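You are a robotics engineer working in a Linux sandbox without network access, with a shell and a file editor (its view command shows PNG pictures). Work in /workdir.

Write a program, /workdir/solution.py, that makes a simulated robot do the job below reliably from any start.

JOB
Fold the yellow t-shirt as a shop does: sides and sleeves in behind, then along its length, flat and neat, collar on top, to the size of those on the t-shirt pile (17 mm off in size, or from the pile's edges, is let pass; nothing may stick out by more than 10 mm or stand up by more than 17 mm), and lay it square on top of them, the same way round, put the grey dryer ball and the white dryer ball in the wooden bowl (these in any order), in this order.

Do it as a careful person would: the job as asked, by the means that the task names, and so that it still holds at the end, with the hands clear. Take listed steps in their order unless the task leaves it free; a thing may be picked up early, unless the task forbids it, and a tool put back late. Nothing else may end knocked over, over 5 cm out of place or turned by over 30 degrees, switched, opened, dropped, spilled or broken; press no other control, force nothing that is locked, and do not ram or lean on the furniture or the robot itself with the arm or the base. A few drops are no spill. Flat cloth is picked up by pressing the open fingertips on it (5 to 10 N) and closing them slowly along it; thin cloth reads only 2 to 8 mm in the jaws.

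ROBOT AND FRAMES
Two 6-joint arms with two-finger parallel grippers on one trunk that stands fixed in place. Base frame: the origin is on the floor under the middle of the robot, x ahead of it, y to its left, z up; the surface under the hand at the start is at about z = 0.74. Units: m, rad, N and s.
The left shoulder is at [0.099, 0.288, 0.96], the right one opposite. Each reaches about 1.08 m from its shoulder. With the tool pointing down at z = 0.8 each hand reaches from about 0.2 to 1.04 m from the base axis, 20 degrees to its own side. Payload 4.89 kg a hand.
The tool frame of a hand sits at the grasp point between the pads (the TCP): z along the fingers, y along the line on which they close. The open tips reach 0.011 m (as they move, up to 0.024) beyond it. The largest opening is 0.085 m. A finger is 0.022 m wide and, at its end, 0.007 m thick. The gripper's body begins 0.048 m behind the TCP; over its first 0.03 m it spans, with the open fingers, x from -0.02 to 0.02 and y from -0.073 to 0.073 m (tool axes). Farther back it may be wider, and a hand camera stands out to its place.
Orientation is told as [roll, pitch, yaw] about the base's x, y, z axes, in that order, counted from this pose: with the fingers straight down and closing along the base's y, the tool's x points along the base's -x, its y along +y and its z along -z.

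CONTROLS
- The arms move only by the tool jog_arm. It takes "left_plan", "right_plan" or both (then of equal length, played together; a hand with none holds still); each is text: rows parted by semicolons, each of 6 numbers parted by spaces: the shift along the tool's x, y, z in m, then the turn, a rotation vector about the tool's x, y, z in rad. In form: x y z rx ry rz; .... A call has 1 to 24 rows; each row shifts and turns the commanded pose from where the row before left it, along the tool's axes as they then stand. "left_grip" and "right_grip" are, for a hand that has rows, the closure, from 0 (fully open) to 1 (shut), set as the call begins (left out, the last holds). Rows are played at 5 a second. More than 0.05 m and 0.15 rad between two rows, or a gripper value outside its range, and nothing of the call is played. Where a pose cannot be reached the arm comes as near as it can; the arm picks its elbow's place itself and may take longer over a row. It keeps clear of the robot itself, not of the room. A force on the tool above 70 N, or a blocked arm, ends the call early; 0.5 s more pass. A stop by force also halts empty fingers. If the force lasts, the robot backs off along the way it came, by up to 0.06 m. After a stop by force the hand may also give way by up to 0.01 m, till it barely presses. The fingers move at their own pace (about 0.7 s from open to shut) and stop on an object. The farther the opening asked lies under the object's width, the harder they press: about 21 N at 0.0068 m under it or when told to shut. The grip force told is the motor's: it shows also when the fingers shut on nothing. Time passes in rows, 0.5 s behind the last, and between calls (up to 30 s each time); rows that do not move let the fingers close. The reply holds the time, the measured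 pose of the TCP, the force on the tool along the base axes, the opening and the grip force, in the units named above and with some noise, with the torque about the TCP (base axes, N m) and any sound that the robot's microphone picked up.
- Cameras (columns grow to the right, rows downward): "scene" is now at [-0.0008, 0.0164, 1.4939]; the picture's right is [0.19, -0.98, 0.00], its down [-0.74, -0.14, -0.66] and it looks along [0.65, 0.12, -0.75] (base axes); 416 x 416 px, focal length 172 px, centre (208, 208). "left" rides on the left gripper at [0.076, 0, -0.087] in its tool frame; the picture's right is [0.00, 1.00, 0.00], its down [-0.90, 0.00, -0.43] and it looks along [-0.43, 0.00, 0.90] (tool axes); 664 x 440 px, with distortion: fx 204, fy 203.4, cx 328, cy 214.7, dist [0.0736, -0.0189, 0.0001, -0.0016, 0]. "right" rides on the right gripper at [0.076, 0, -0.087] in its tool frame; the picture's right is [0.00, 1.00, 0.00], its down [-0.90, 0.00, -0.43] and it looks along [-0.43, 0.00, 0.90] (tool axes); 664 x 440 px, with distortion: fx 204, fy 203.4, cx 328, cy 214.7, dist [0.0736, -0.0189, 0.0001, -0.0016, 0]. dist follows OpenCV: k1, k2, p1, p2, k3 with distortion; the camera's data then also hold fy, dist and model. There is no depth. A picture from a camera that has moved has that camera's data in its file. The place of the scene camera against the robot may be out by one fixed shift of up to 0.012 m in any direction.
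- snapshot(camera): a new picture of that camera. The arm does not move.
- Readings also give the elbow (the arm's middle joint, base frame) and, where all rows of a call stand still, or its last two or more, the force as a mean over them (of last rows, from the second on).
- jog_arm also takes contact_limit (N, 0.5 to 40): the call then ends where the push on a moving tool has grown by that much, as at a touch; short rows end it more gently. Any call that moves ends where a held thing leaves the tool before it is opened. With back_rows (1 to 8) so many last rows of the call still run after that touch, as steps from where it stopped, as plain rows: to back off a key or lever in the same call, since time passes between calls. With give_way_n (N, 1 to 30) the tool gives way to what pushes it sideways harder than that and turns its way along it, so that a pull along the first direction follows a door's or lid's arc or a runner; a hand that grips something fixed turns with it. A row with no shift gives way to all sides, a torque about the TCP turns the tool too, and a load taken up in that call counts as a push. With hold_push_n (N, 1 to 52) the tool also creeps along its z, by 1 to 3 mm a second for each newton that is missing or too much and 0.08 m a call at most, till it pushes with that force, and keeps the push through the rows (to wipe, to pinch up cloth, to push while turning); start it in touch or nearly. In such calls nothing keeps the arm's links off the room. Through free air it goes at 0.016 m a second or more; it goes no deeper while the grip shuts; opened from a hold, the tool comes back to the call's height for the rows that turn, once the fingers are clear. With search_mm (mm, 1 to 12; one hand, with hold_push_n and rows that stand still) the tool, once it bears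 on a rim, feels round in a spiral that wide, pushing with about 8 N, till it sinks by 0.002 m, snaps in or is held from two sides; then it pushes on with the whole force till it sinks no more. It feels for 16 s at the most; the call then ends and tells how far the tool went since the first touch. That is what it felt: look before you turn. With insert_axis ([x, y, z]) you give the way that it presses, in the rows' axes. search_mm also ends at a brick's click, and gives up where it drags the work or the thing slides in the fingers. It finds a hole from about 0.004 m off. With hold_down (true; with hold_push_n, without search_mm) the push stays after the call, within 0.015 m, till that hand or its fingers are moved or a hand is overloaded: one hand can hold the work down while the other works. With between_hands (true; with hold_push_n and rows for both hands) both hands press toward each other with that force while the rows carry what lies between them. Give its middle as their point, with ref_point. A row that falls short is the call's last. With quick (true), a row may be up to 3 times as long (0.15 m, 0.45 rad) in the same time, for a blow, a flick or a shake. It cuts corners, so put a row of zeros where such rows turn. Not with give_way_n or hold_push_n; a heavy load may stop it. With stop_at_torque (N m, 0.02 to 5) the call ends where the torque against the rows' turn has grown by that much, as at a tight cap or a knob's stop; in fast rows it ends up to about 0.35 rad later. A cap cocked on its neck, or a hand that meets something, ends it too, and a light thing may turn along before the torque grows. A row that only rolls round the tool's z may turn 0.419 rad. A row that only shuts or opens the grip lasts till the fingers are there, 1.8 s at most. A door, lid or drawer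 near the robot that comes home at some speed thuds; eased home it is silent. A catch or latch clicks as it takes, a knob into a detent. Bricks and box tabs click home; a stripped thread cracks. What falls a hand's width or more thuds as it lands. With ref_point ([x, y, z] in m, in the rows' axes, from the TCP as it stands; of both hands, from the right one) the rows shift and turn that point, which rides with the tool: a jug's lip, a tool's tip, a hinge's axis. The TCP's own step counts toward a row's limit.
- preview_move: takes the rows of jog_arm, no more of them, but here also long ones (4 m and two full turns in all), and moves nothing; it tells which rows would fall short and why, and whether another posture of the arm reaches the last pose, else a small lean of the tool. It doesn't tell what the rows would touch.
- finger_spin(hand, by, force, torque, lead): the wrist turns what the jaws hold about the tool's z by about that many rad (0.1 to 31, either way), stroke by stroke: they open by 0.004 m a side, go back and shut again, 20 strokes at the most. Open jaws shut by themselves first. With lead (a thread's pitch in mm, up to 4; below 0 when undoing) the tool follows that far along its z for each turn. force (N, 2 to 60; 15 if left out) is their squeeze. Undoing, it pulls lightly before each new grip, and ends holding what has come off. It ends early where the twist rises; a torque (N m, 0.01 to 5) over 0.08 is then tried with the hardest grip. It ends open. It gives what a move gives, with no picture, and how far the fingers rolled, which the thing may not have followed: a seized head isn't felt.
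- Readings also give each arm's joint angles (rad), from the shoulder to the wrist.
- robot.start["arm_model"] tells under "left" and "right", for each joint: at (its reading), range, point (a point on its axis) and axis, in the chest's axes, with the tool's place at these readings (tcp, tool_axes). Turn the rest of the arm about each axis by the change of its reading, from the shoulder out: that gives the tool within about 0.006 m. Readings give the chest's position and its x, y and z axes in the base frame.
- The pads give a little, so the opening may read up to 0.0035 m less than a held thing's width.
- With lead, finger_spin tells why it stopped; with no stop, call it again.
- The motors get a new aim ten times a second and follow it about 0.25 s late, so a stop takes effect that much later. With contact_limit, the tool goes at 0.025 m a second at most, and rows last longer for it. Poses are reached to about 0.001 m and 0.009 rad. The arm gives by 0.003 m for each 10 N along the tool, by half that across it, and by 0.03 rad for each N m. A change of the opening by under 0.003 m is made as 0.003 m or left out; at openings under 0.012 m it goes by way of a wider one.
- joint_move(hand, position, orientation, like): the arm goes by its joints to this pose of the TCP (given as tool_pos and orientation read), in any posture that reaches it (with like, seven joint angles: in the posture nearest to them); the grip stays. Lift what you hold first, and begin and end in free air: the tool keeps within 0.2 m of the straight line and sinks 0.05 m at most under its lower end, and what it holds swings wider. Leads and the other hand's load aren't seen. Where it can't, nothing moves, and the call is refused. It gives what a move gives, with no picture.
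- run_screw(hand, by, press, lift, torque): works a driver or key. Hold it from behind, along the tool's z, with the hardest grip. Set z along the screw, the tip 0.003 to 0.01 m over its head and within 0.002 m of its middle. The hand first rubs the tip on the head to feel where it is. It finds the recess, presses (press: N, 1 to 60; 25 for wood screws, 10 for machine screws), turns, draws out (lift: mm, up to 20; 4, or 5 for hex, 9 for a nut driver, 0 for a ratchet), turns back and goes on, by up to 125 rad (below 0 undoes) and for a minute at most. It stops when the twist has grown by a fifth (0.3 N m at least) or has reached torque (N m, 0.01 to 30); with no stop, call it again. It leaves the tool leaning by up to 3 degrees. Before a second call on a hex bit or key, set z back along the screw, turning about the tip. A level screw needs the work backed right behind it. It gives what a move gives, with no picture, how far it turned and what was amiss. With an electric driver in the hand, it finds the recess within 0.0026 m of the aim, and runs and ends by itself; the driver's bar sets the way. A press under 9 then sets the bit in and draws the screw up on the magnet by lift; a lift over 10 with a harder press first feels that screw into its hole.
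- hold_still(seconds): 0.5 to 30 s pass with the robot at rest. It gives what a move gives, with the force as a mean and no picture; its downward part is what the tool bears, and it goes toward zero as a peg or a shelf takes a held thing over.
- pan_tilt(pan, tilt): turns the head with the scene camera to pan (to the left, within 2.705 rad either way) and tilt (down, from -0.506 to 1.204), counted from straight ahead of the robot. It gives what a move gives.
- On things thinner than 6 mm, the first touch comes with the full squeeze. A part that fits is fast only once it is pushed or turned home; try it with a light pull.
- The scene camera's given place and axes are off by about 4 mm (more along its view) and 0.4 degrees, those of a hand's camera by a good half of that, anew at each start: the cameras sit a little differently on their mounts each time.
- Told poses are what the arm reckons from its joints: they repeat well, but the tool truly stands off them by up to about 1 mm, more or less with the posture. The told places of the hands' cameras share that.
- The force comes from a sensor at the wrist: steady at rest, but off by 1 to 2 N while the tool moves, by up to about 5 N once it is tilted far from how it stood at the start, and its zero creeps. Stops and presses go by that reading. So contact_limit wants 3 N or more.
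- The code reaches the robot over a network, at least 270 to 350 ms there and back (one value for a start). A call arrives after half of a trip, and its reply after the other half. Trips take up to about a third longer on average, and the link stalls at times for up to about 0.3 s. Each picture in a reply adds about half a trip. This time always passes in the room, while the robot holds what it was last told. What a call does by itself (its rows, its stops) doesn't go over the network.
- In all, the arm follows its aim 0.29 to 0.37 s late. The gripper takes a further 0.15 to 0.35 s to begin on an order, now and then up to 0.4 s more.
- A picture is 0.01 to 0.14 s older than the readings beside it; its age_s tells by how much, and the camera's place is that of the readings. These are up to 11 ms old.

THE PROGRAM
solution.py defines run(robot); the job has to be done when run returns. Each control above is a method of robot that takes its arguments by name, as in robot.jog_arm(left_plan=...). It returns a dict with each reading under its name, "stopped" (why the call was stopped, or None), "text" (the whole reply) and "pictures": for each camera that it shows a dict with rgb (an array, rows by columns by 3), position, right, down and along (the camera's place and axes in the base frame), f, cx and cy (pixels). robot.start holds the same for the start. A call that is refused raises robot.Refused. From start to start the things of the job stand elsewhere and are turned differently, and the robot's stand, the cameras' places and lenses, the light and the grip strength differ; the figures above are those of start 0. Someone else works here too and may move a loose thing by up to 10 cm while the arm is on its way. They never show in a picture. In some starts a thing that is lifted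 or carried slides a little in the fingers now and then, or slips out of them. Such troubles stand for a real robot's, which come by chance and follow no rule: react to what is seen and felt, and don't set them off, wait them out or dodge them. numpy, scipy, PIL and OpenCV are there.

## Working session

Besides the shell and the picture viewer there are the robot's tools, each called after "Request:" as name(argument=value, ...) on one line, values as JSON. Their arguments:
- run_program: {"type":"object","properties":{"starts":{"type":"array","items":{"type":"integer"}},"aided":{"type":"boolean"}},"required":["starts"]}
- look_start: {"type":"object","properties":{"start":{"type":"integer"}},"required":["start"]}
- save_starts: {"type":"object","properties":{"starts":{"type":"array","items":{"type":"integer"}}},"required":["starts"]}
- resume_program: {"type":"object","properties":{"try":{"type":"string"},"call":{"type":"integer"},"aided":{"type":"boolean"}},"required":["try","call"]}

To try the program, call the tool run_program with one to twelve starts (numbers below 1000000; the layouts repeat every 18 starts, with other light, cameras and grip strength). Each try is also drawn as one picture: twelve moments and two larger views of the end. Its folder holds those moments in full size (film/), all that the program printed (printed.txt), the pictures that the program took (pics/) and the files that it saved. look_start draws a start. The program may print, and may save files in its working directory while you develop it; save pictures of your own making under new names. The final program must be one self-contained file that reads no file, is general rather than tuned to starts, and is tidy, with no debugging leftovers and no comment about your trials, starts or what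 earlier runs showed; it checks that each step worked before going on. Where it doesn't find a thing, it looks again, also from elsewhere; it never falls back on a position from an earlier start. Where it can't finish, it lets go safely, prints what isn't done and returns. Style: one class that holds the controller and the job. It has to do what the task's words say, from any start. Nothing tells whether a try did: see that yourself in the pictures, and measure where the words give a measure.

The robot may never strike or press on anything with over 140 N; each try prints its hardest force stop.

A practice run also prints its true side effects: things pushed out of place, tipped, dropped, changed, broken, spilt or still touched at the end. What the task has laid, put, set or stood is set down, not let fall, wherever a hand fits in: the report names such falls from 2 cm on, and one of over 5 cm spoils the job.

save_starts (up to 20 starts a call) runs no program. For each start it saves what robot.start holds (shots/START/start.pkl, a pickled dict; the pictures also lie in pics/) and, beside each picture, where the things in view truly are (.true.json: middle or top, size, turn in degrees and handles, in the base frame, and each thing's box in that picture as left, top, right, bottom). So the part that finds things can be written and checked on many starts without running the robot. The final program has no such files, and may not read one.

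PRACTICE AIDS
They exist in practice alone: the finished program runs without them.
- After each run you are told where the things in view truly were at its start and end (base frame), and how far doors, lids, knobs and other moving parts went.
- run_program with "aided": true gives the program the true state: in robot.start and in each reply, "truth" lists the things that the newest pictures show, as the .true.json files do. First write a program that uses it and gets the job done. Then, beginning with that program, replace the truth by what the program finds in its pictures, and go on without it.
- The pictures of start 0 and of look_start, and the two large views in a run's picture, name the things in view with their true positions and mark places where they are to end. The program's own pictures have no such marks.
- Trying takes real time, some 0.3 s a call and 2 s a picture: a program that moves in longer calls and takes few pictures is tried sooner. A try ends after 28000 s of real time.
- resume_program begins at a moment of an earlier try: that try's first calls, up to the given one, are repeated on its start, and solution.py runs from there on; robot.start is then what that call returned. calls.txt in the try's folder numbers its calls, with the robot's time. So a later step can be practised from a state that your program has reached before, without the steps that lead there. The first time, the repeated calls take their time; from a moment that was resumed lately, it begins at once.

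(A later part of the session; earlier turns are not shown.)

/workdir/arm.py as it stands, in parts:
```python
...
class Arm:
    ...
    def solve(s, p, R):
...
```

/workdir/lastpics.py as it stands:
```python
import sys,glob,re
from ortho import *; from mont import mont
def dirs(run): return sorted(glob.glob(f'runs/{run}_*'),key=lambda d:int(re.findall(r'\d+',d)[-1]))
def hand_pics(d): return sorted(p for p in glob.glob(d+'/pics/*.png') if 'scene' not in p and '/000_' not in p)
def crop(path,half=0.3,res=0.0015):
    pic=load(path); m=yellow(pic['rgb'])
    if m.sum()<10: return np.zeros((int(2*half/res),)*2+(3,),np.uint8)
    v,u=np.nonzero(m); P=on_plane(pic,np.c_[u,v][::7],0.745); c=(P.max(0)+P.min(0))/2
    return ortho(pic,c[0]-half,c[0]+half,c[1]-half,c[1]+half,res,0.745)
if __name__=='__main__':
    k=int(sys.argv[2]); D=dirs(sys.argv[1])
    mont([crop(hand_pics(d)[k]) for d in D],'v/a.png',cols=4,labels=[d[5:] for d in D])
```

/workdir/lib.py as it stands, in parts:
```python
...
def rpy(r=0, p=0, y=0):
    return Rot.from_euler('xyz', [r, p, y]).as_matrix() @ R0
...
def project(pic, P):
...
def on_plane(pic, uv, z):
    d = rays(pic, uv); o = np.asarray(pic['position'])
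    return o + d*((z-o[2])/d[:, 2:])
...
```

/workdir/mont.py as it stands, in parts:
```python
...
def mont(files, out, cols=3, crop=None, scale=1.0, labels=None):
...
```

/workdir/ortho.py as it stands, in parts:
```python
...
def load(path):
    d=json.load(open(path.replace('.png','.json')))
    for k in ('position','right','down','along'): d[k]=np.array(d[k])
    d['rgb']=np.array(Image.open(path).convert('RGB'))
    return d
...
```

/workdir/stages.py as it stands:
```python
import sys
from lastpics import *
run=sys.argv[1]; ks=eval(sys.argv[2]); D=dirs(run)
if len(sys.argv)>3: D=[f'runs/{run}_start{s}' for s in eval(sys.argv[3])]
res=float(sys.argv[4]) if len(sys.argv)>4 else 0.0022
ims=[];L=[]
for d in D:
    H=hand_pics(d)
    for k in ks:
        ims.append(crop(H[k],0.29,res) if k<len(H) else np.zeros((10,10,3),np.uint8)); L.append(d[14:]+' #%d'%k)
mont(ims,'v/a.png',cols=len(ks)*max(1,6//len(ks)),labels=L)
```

View /workdir/v/a.png

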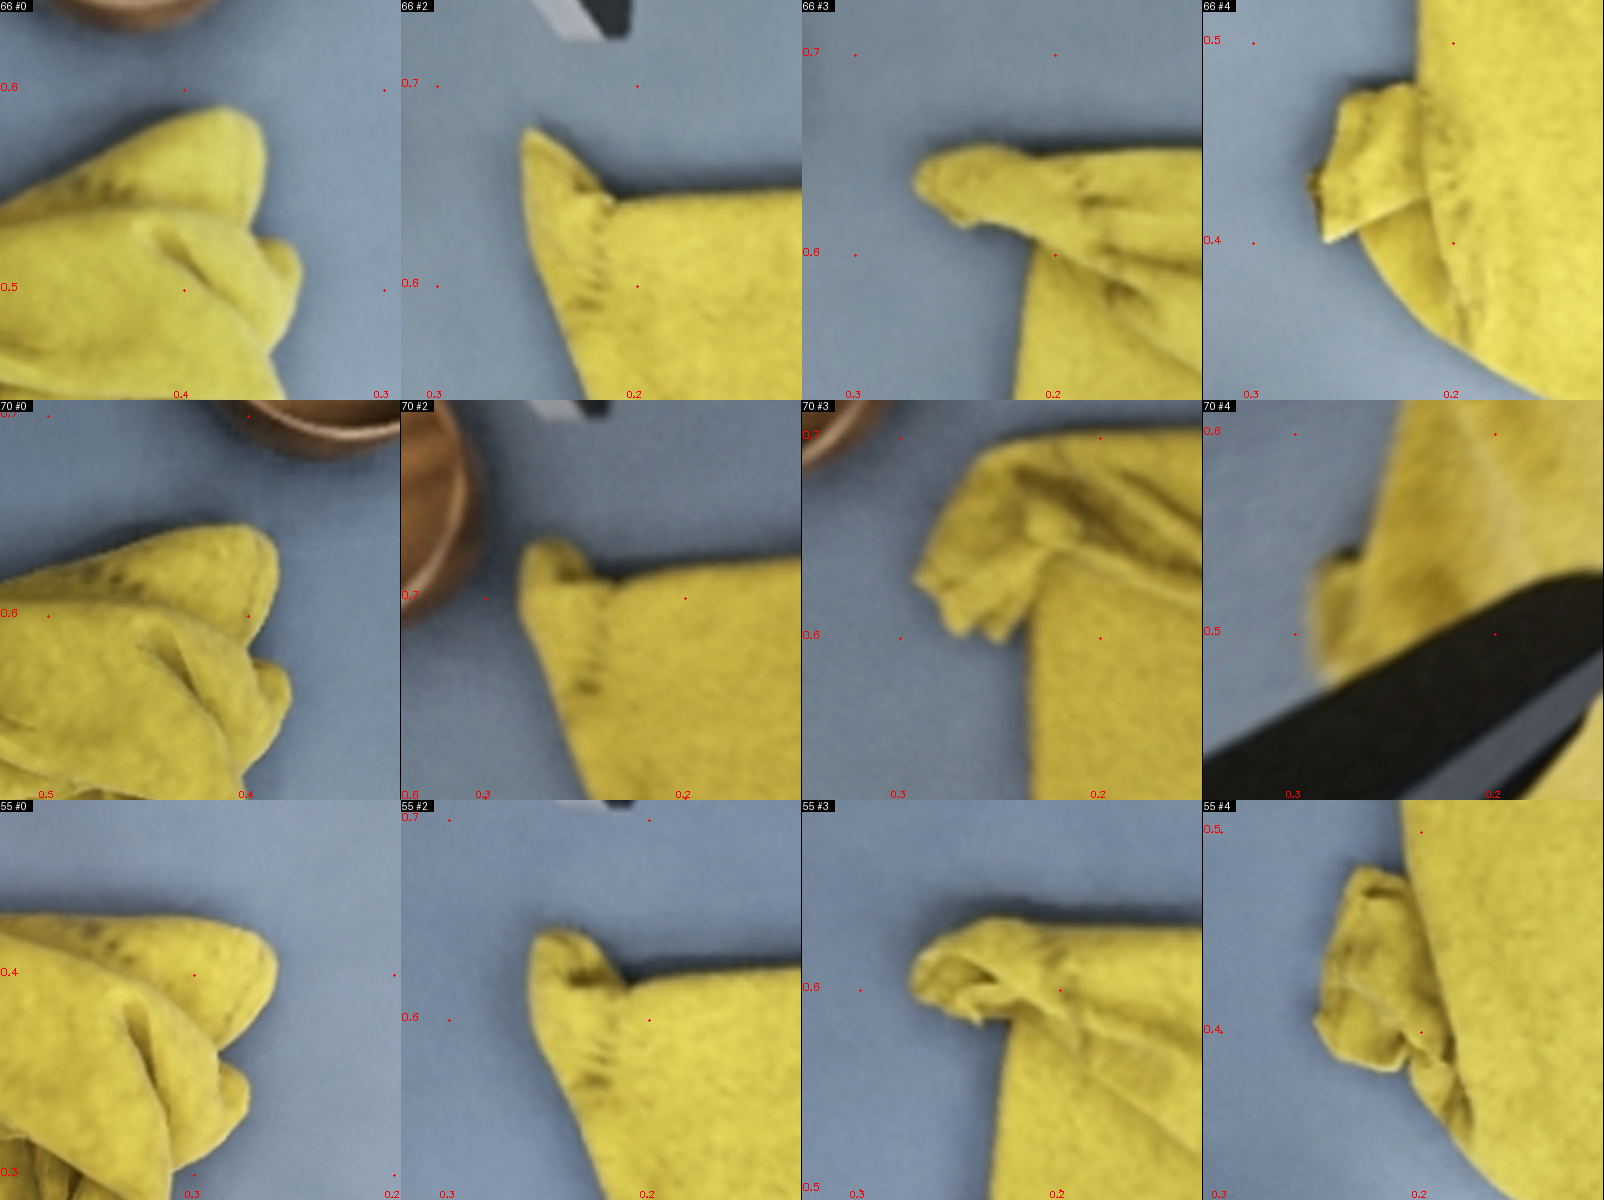

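View /workdir/v/b.png

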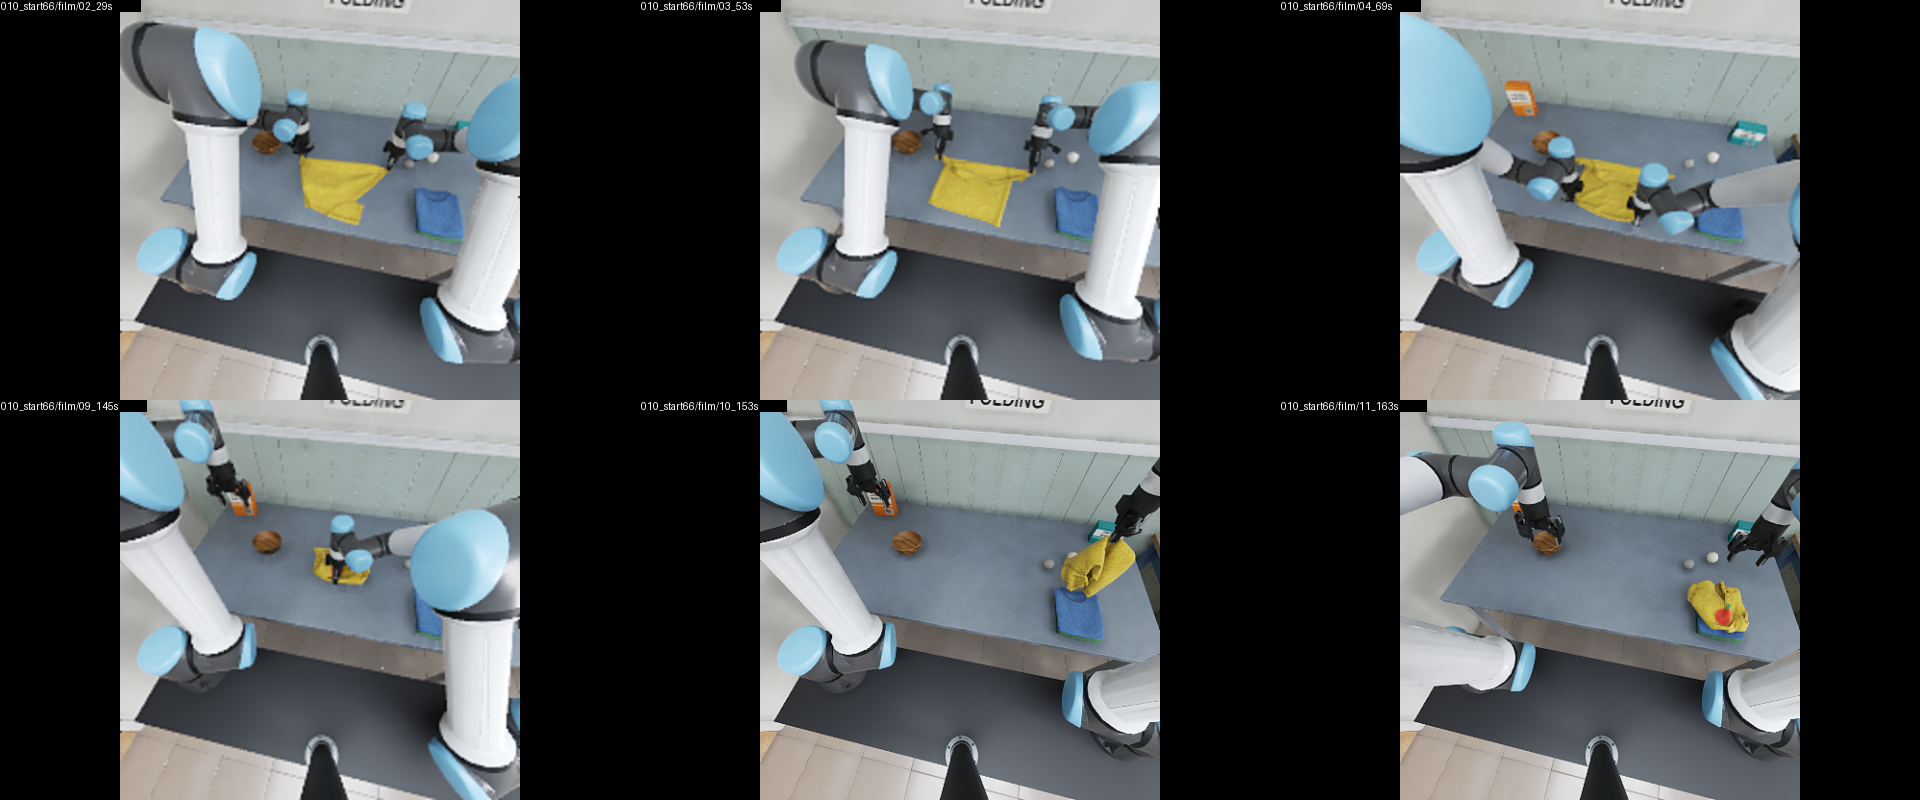

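```bash
cd /workdir; python3 stages.py 010 '[1,2]' '[12,30,48,66,16,34,52,70,1,19,37,55]' 0.0018; python3 - <<'E'
import pickle,numpy as np
from lib import *
for n in range(18):
    s=pickle.load(open(f'shots/{n}/start.pkl','rb'))
    out=[]
    for h in ('left','right'):
        p=s['pictures'][h]; R=rpy(*s[h+'_orientation']); t=np.array(s[h+'_tool_pos'])
        out+= [np.round(R.T@(np.array(p['position'])-t),3).tolist(), np.round(R.T@np.array(p['along']),2).tolist(), round(p['f']), p['rgb'].shape[:2]]
    print(n,out, s['left_tool_pos'], s['right_tool_pos'])
print(s['arm_model']['left']['range'], list(s))
E
```

```text
0 [[0.076, 0.0, -0.087], [-0.43, -0.0, 0.9], 204, (440, 664), [0.075, -0.0, -0.086], [-0.43, -0.0, 0.9], 204, (440, 664)] [0.5434, 0.4211, 1.1] [0.552, -0.0944, 1.0419]
1 [[0.076, -0.0, -0.087], [-0.43, -0.0, 0.9], 204, (440, 664), [0.076, 0.001, -0.086], [-0.43, -0.0, 0.9], 204, (440, 664)] [0.4462, 0.445, 1.016] [0.5541, -0.0799, 1.0482]
2 [[0.076, -0.0, -0.087], [-0.43, -0.0, 0.9], 204, (440, 664), [0.075, 0.0, -0.085], [-0.43, -0.0, 0.9], 204, (440, 664)] [0.5729, 0.4333, 1.1004] [0.4335, -0.5566, 1.0384]
3 [[0.075, 0.0, -0.087], [-0.43, 0.0, 0.9], 204, (440, 664), [0.077, -0.0, -0.086], [-0.43, 0.0, 0.9], 204, (440, 664)] [0.5686, 0.3227, 1.0141] [0.5455, -0.1281, 1.086]
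4 [[0.076, 0.0, -0.087], [-0.43, -0.0, 0.9], 204, (440, 664), [0.075, -0.0, -0.086], [-0.43, -0.0, 0.9], 204, (440, 664)] [0.6345, 0.2606, 1.0895] [0.5868, -0.1768, 1.0751]
5 [[0.076, -0.0, -0.087], [-0.43, -0.0, 0.9], 204, (440, 664), [0.075, 0.0, -0.086], [-0.43, -0.0, 0.9], 204, (440, 664)] [0.547, 0.5217, 1.0667] [0.4385, -0.5117, 1.0153]
6 [[0.076, 0.0, -0.087], [-0.43, -0.0, 0.9], 204, (440, 664), [0.077, -0.001, -0.085], [-0.43, -0.0, 0.9], 204, (440, 664)] [0.668, 0.3959, 1.0861] [0.5484, -0.1154, 1.0911]
7 [[0.075, 0.0, -0.087], [-0.43, -0.0, 0.9], 204, (440, 664), [0.076, -0.001, -0.086], [-0.43, -0.0, 0.9], 204, (440, 664)] [0.56, -0.0202, 1.0815] [0.1668, -0.8028, 1.0972]
8 [[0.076, 0.0, -0.087], [-0.43, 0.0, 0.9], 204, (440, 664), [0.076, -0.001, -0.085], [-0.43, 0.0, 0.9], 204, (440, 664)] [0.6481, 0.3444, 1.0827] [0.5554, -0.0746, 1.0854]
9 [[0.076, 0.0, -0.087], [-0.43, -0.0, 0.9], 204, (440, 664), [0.076, -0.0, -0.086], [-0.43, -0.0, 0.9], 204, (440, 664)] [0.514, 0.2227, 1.0527] [0.4097, -0.5775, 1.0565]
10 [[0.075, 0.0, -0.087], [-0.43, -0.0, 0.9], 204, (440, 664), [0.076, -0.001, -0.085], [-0.43, -0.0, 0.9], 204, (440, 664)] [0.6437, 0.2777, 1.075] [0.5807, -0.1299, 1.0438]
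11 [[0.076, -0.0, -0.087], [-0.43, 0.0, 0.9], 204, (440, 664), [0.075, 0.001, -0.086], [-0.43, 0.0, 0.9], 204, (440, 664)] [0.5628, 0.3425, 1.0751] [0.3963, -0.5936, 1.0628]
12 [[0.075, -0.0, -0.087], [-0.43, -0.0, 0.9], 204, (440, 664), [0.076, 0.001, -0.086], [-0.43, -0.0, 0.9], 204, (440, 664)] [0.6085, 0.4212, 1.0012] [0.5446, -0.1334, 1.0692]
13 [[0.076, 0.0, -0.087], [-0.43, 0.0, 0.9], 204, (440, 664), [0.075, 0.0, -0.086], [-0.43, -0.0, 0.9], 204, (440, 664)] [0.5584, 0.0491, 1.0188] [0.5228, -0.4492, 1.0918]
14 [[0.076, -0.0, -0.087], [-0.43, -0.0, 0.9], 204, (440, 664), [0.075, 0.001, -0.085], [-0.43, -0.0, 0.9], 204, (440, 664)] [0.6053, 0.4208, 1.0123] [0.4188, -0.5619, 1.1246]
15 [[0.076, -0.0, -0.087], [-0.43, -0.0, 0.9], 204, (440, 664), [0.076, 0.001, -0.086], [-0.43, -0.0, 0.9], 204, (440, 664)] [0.5374, 0.3282, 1.0575] [0.5525, -0.0931, 1.0672]
16 [[0.076, -0.0, -0.087], [-0.43, -0.0, 0.9], 204, (440, 664), [0.076, 0.0, -0.086], [-0.43, 0.0, 0.9], 204, (440, 664)] [0.499, 0.434, 1.1058] [0.4352, -0.5192, 1.018]
17 [[0.076, 0.0, -0.087], [-0.43, -0.0, 0.9], 204, (440, 664), [0.075, -0.0, -0.086], [-0.43, -0.0, 0.9], 204, (440, 664)] [0.5555, 0.3317, 1.0621] [0.6482, -0.1909, 1.0644]
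[[-2.96706, 2.96706], [-1.65806, 1.95477], [0.0, 0.0], [0.03491, 2.86234], [-1.15192, 4.76475], [-2.96706, 2.96706], [-3.05433, 3.05433]] ['stopped', 'text', 'time_s', 'left_tool_pos', 'left_orientation', 'left_wrist_force', 'left_torque', 'left_grip_width', 'left_finger_force', 'left_joint angles', 'left_elbow', 'right_tool_pos', 'right_orientation', 'right_wrist_force', 'right_torque', 'right_grip_width', 'right_finger_force', 'right_joint angles', 'right_elbow', 'chest position', 'chest axes', 'head pan, tilt', 'pictures', 'arm_model']
```

View /workdir/v/a.png

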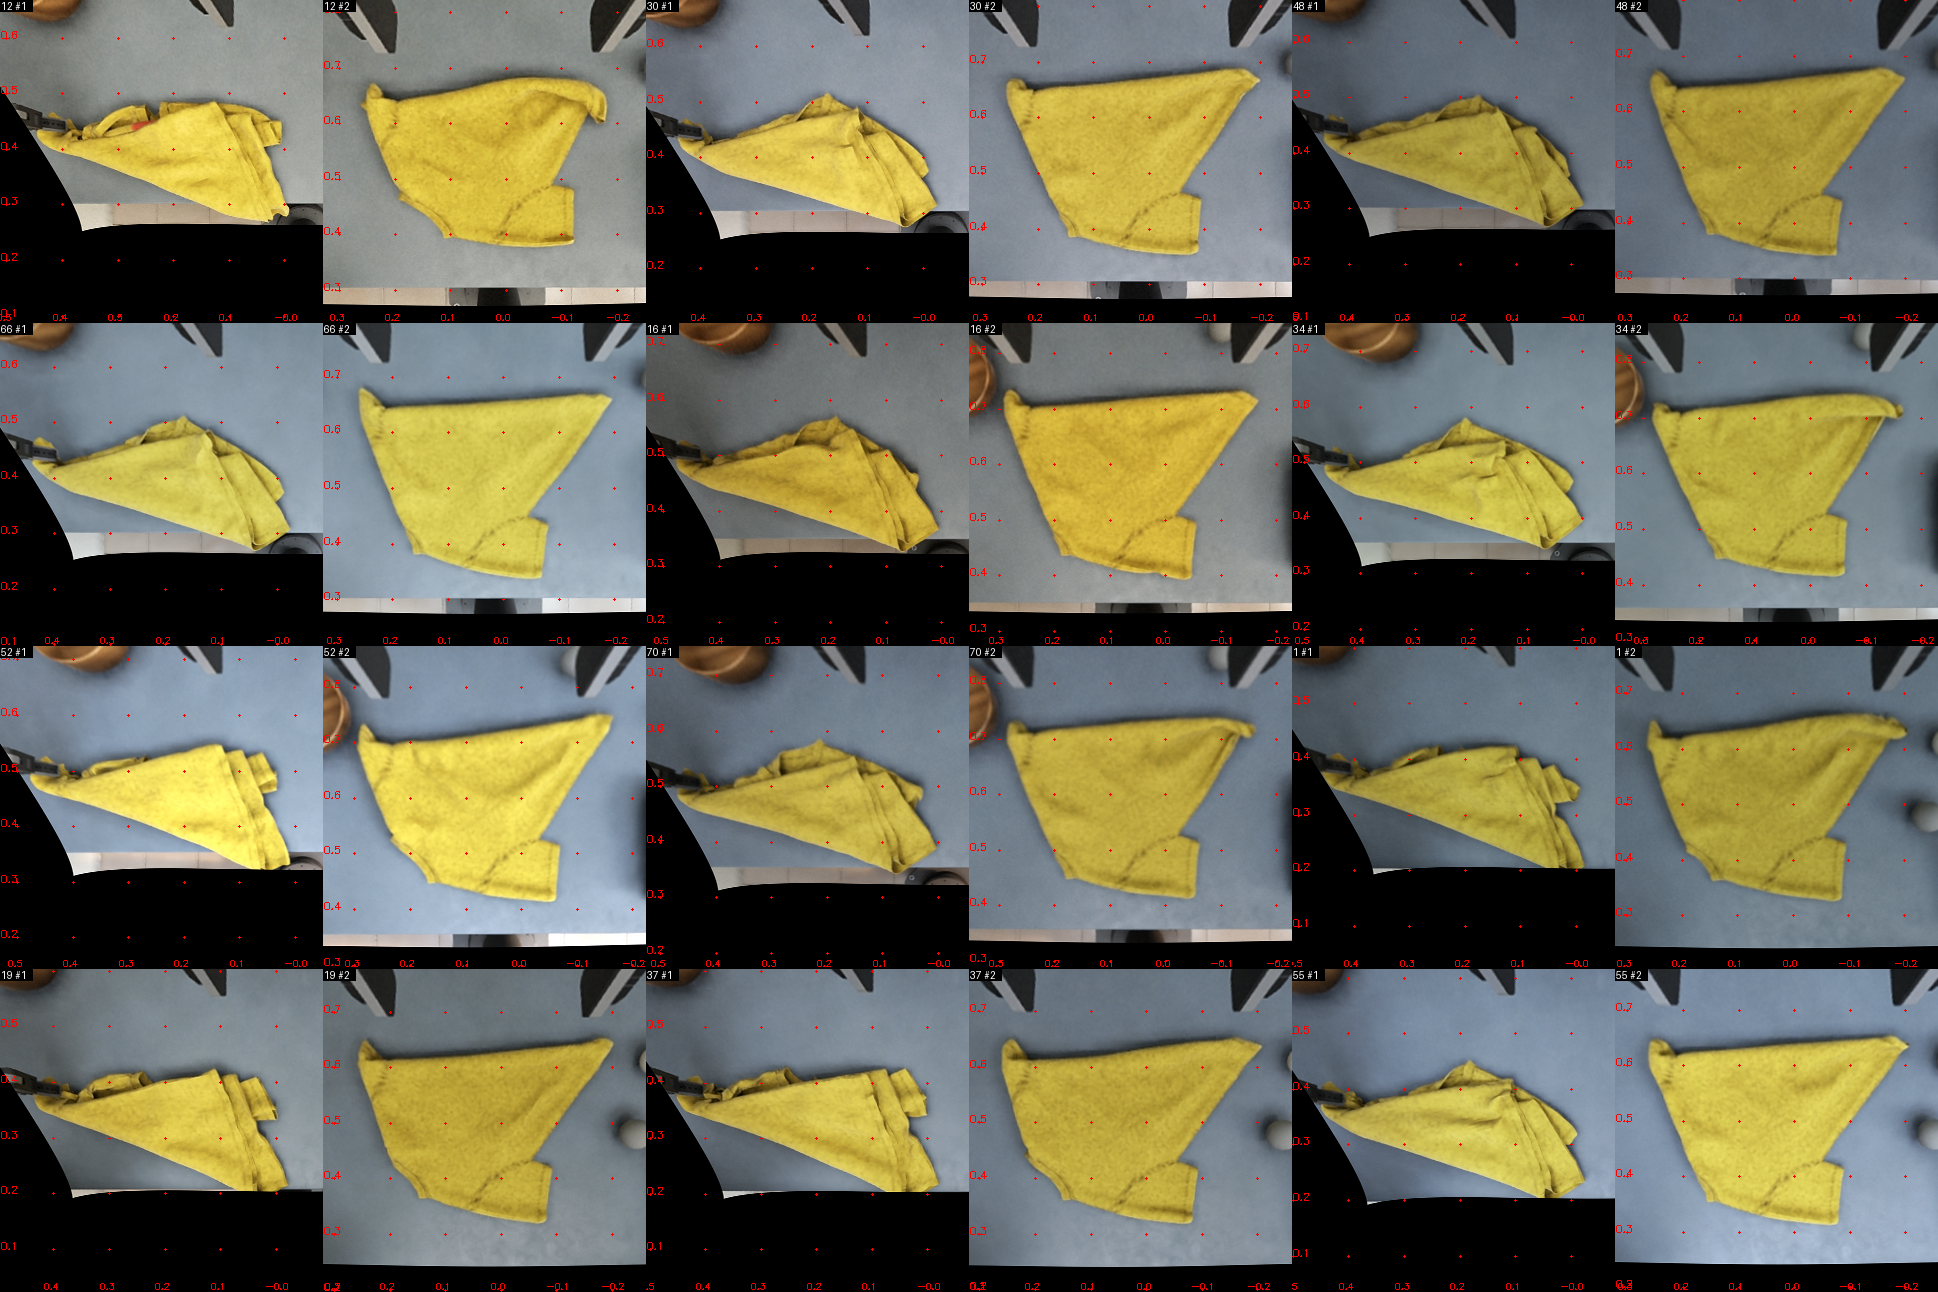

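```bash
cd /workdir; mkdir -p src; cat > src/a_head.py <<'E'
"""Fold the yellow t-shirt, lay it on the pile, and put the two dryer balls in the bowl."""
import itertools

import cv2
import numpy as np
from scipy.spatial import cKDTree
from scipy.spatial.transform import Rotation

HANDS = ('left', 'right')
UP = np.array([0.0, 0.0, 1.0])
AHEAD, LEFT = np.array([1.0, 0.0]), np.array([0.0, 1.0])
TOOL_DOWN = np.diag([-1.0, 1.0, -1.0])
TIP = 0.024             # the shut fingertips lie this far beyond the TCP
JAW = 0.085             # largest opening
CELL = 0.0015           # pixel size of the top views

# One half of the flat shirt's outline, as (across from the middle, up from the hem).
HEM, ARMPIT, CUFF_LOW, CUFF_TOP = (0.156, 0.0), (0.157, 0.272), (0.203, 0.268), (0.247, 0.350)
SHOULDER, NECK_POINT = (0.135, 0.408), (0.052, 0.452)
HALF_PATTERN = np.array([HEM, ARMPIT, CUFF_LOW, CUFF_TOP, SHOULDER, (0.066, 0.438), NECK_POINT, (0.028, 0.436)])


def dot(a, b):
    return (a * b).sum(-1)


def norm(v):
    return np.linalg.norm(v, axis=-1)


def unit(v):
    v = np.asarray(v, float)
    return v / np.maximum(norm(v), 1e-9)[..., None]


def left_of(v):
    """A plane vector turned a quarter turn anticlockwise."""
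    return np.stack([-v[..., 1], v[..., 0]], -1)


def angle_of(v):
    return np.arctan2(v[..., 1], v[..., 0])


def heading(angle):
    return np.stack([np.cos(angle), np.sin(angle)], -1)


def wrapped(angle, period=2 * np.pi):
    return (angle + period / 2) % period - period / 2


def resampled(loop, step):
    """Evenly spaced points round a closed polygon, anticlockwise, and their outward normals."""
    loop = np.asarray(loop, float)
    if dot(left_of(loop), np.roll(loop, -1, 0)).sum() < 0:
        loop = loop[::-1]
    loop = np.vstack([loop, loop[:1]])
    run = np.r_[0, np.cumsum(norm(np.diff(loop, axis=0)))]
    at = np.linspace(0, run[-1], max(int(run[-1] / step), 8), endpoint=False)
    points = np.c_[np.interp(at, run, loop[:, 0]), np.interp(at, run, loop[:, 1])]
    return points, -left_of(unit(np.roll(points, -2, 0) - np.roll(points, 2, 0)))
E
cat > fitdev.py <<'E'
exec(open('src/a_head.py').read())
from types import SimpleNamespace
from lib import project
class F:
    table=0.74
    def __init__(self):
        self.pattern, self.pattern_normals = resampled(np.vstack([HALF_PATTERN, HALF_PATTERN[::-1] * [-1, 1]]), 0.003)
        grid = np.stack(np.meshgrid(np.arange(-120, 121), np.arange(-45, 196), indexing='ij'), -1) * 0.004
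        self.nearest_in_pattern = cKDTree(self.pattern).query(grid)[1]
    def top_view(self, pic, middle, half, height):
        n = int(half / CELL)
        steps = np.arange(-n, n + 1) * CELL
        grid = np.stack(np.meshgrid(middle[0] + steps, middle[1] + steps, [self.table + height], indexing='ij'), -1)[:, :, 0]
        uv = project(pic, grid).astype(np.float32)
        return cv2.remap(pic['rgb'], uv[..., 0], uv[..., 1], cv2.INTER_LINEAR), grid[0, 0, :2]
    def shirt(self, pic, middle):
        view, origin = self.top_view(pic, middle, 0.42, 0.005)
        hue, sat, val = cv2.split(cv2.cvtColor(cv2.GaussianBlur(view, (0, 0), 1.0), cv2.COLOR_RGB2HSV))
        yellow = (hue >= 20) & (hue <= 38) & (sat > 95) & (val > 50)
        red = ((hue < 5) | (hue > 172)) & (sat > 110) & (val > 70)
        mask = cv2.morphologyEx(yellow.astype(np.uint8), cv2.MORPH_OPEN, np.ones((4, 4), np.uint8)[:3,:3])
        loop = max(cv2.findContours(mask, cv2.RETR_EXTERNAL, cv2.CHAIN_APPROX_NONE)[0], key=cv2.contourArea)
        inside = cv2.drawContours(np.zeros_like(mask), [loop], -1, 1, -1) > 0
        pts = origin + loop[:, 0, ::-1] * CELL
        pts = np.mean([np.roll(pts, k, 0) for k in range(-2, 3)], 0)
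        edge, normals = resampled(pts, 0.003)
        spot = origin + np.argwhere(red & inside) * CELL
        return SimpleNamespace(edge=edge, normals=normals, area=inside.sum() * CELL ** 2, middle=origin + np.argwhere(inside).mean(0) * CELL,
                               print=spot.mean(0) if len(spot) > 300 else None, view=view, origin=origin)
    @staticmethod
    def corners(edge, reach=8):
        """Indices of an outline's convex corners and the directions in which they point."""
        back, forth = unit(edge - np.roll(edge, reach, 0)), unit(np.roll(edge, -reach, 0) - edge)
        bend = np.arctan2(dot(left_of(back), forth), dot(back, forth))
        peak = (bend > 0.5) & (bend >= np.max([np.roll(bend, k) for k in range(-reach, reach + 1)], 0))
        return np.flatnonzero(peak), unit(back - forth)[peak]
    def fit(self, shirt):
        own, own_way = self.corners(shirt.edge)
        its, its_way = self.corners(self.pattern)
        keep = self.pattern[its, 0] > -1
        maps = []
        for (i, a), (j, b), extra in itertools.product(zip(own, own_way), zip(its, its_way), (-0.25, 0.25)):
            x = heading(angle_of(b) - angle_of(a) + extra)
            turn = np.array([x, left_of(x)])
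            maps.append(np.vstack([turn, self.pattern[j] - (shirt.edge[i] - shirt.middle) @ turn]))
        maps = np.array(maps)
        points, normals = shirt.edge[::3] - shirt.middle, shirt.normals[::3]
        ones = np.c_[points, np.ones(len(points))]
        for k, width in enumerate((0.04, 0.035, 0.03, 0.025, 0.02, 0.016, 0.013, 0.011, 0.01, 0.01, 0.01, 0.01)):
            at = ones @ maps
            cell = np.clip(np.rint(at / 0.004).astype(int) + [120, 45], 0, 240)
            near = self.nearest_in_pattern[cell[..., 0], cell[..., 1]]
            off, way = at - self.pattern[near], self.pattern_normals[near]
            agree = dot(normals @ maps[:, :2], way) > 0.75
            weight = np.exp(-dot(off, off) / width ** 2) * agree
            x = unit(maps[:, 0] - left_of(maps[:, 1]))
            strain = maps[:, :2] - np.stack([x, left_of(x)], 1)
            score = 0.009 * (weight.sum(1) - 2 * (dot(off, way) > 0.025).sum(1)) - 2 * (strain ** 2).sum((1, 2))
            rows = (ones[:, :, None] * way[:, :, None]).reshape(len(maps), -1, 6)
            stiff = np.r_[np.full(4, 0.03), 0.3, 0.3]
            lhs = (rows * weight[..., None]).transpose(0, 2, 1) @ rows + np.diag(stiff)
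            rhs = (rows * (weight * dot(off, way))[..., None]).sum(1) + 0.03 * np.c_[strain.reshape(-1, 4), np.zeros((len(maps), 2))]
            maps = maps - np.linalg.solve(lhs, rhs[..., None]).reshape(-1, 3, 2)
            maps = maps[np.argsort(-score)[:max(len(maps) * 3 // 4, 4)]]
        best = maps[0]
        back = np.linalg.inv(best[:2])
        shirt.place = lambda p: shirt.middle + (np.asarray(p) - best[2]) @ back
        shirt.score = score.max()
        shirt.miss = cKDTree(shirt.edge).query(shirt.place(self.pattern))[0]
        return shirt
if __name__=='__main__':
    import sys,time,json
    from lastpics import *
    f=F(); ims=[];L=[]
    for run,starts,ks in eval(sys.argv[1]):
      for s in starts or [int(re.findall(r'\d+',d)[-1]) for d in dirs(run)]:
        H=hand_pics(f'runs/{run}_start{s}')
        for k in ks:
            if k>=len(H): continue
            pic=load(H[k]); m=yellow(pic['rgb']); v,u=np.nonzero(m); c=on_plane(pic,np.c_[u,v][::9],0.745).mean(0)[:2]
            t=time.process_time(); S=f.shirt(pic,c); t1=time.process_time(); f.fit(S); t2=time.process_time()
            im=S.view.copy()
            for p,d in zip(S.place(f.pattern),S.miss):
                r,cc=(p-S.origin)/CELL; cv2.circle(im,(int(cc),int(r)),1,(0,160,0) if d<0.012 else (255,0,0),-1)
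            ims.append(cv2.resize(im[::-1,::-1][50:-50,50:-50],(320,320),interpolation=cv2.INTER_AREA)); L.append(f'{s}#{k} {S.score:.2f} m{(S.miss<0.012).mean():.2f} A{S.area:.3f} {t1-t:.2f} {t2-t1:.2f}s')
    mont(ims,'v/a.png',cols=6,labels=L)
E
python3 fitdev.py "[('010',[12,34,1],[1,2]),('010',[66,70,55],[0,2,3,4]),('008',[1,10,12,19,22,28],[3,4])]"
```

```text
(no output)
```

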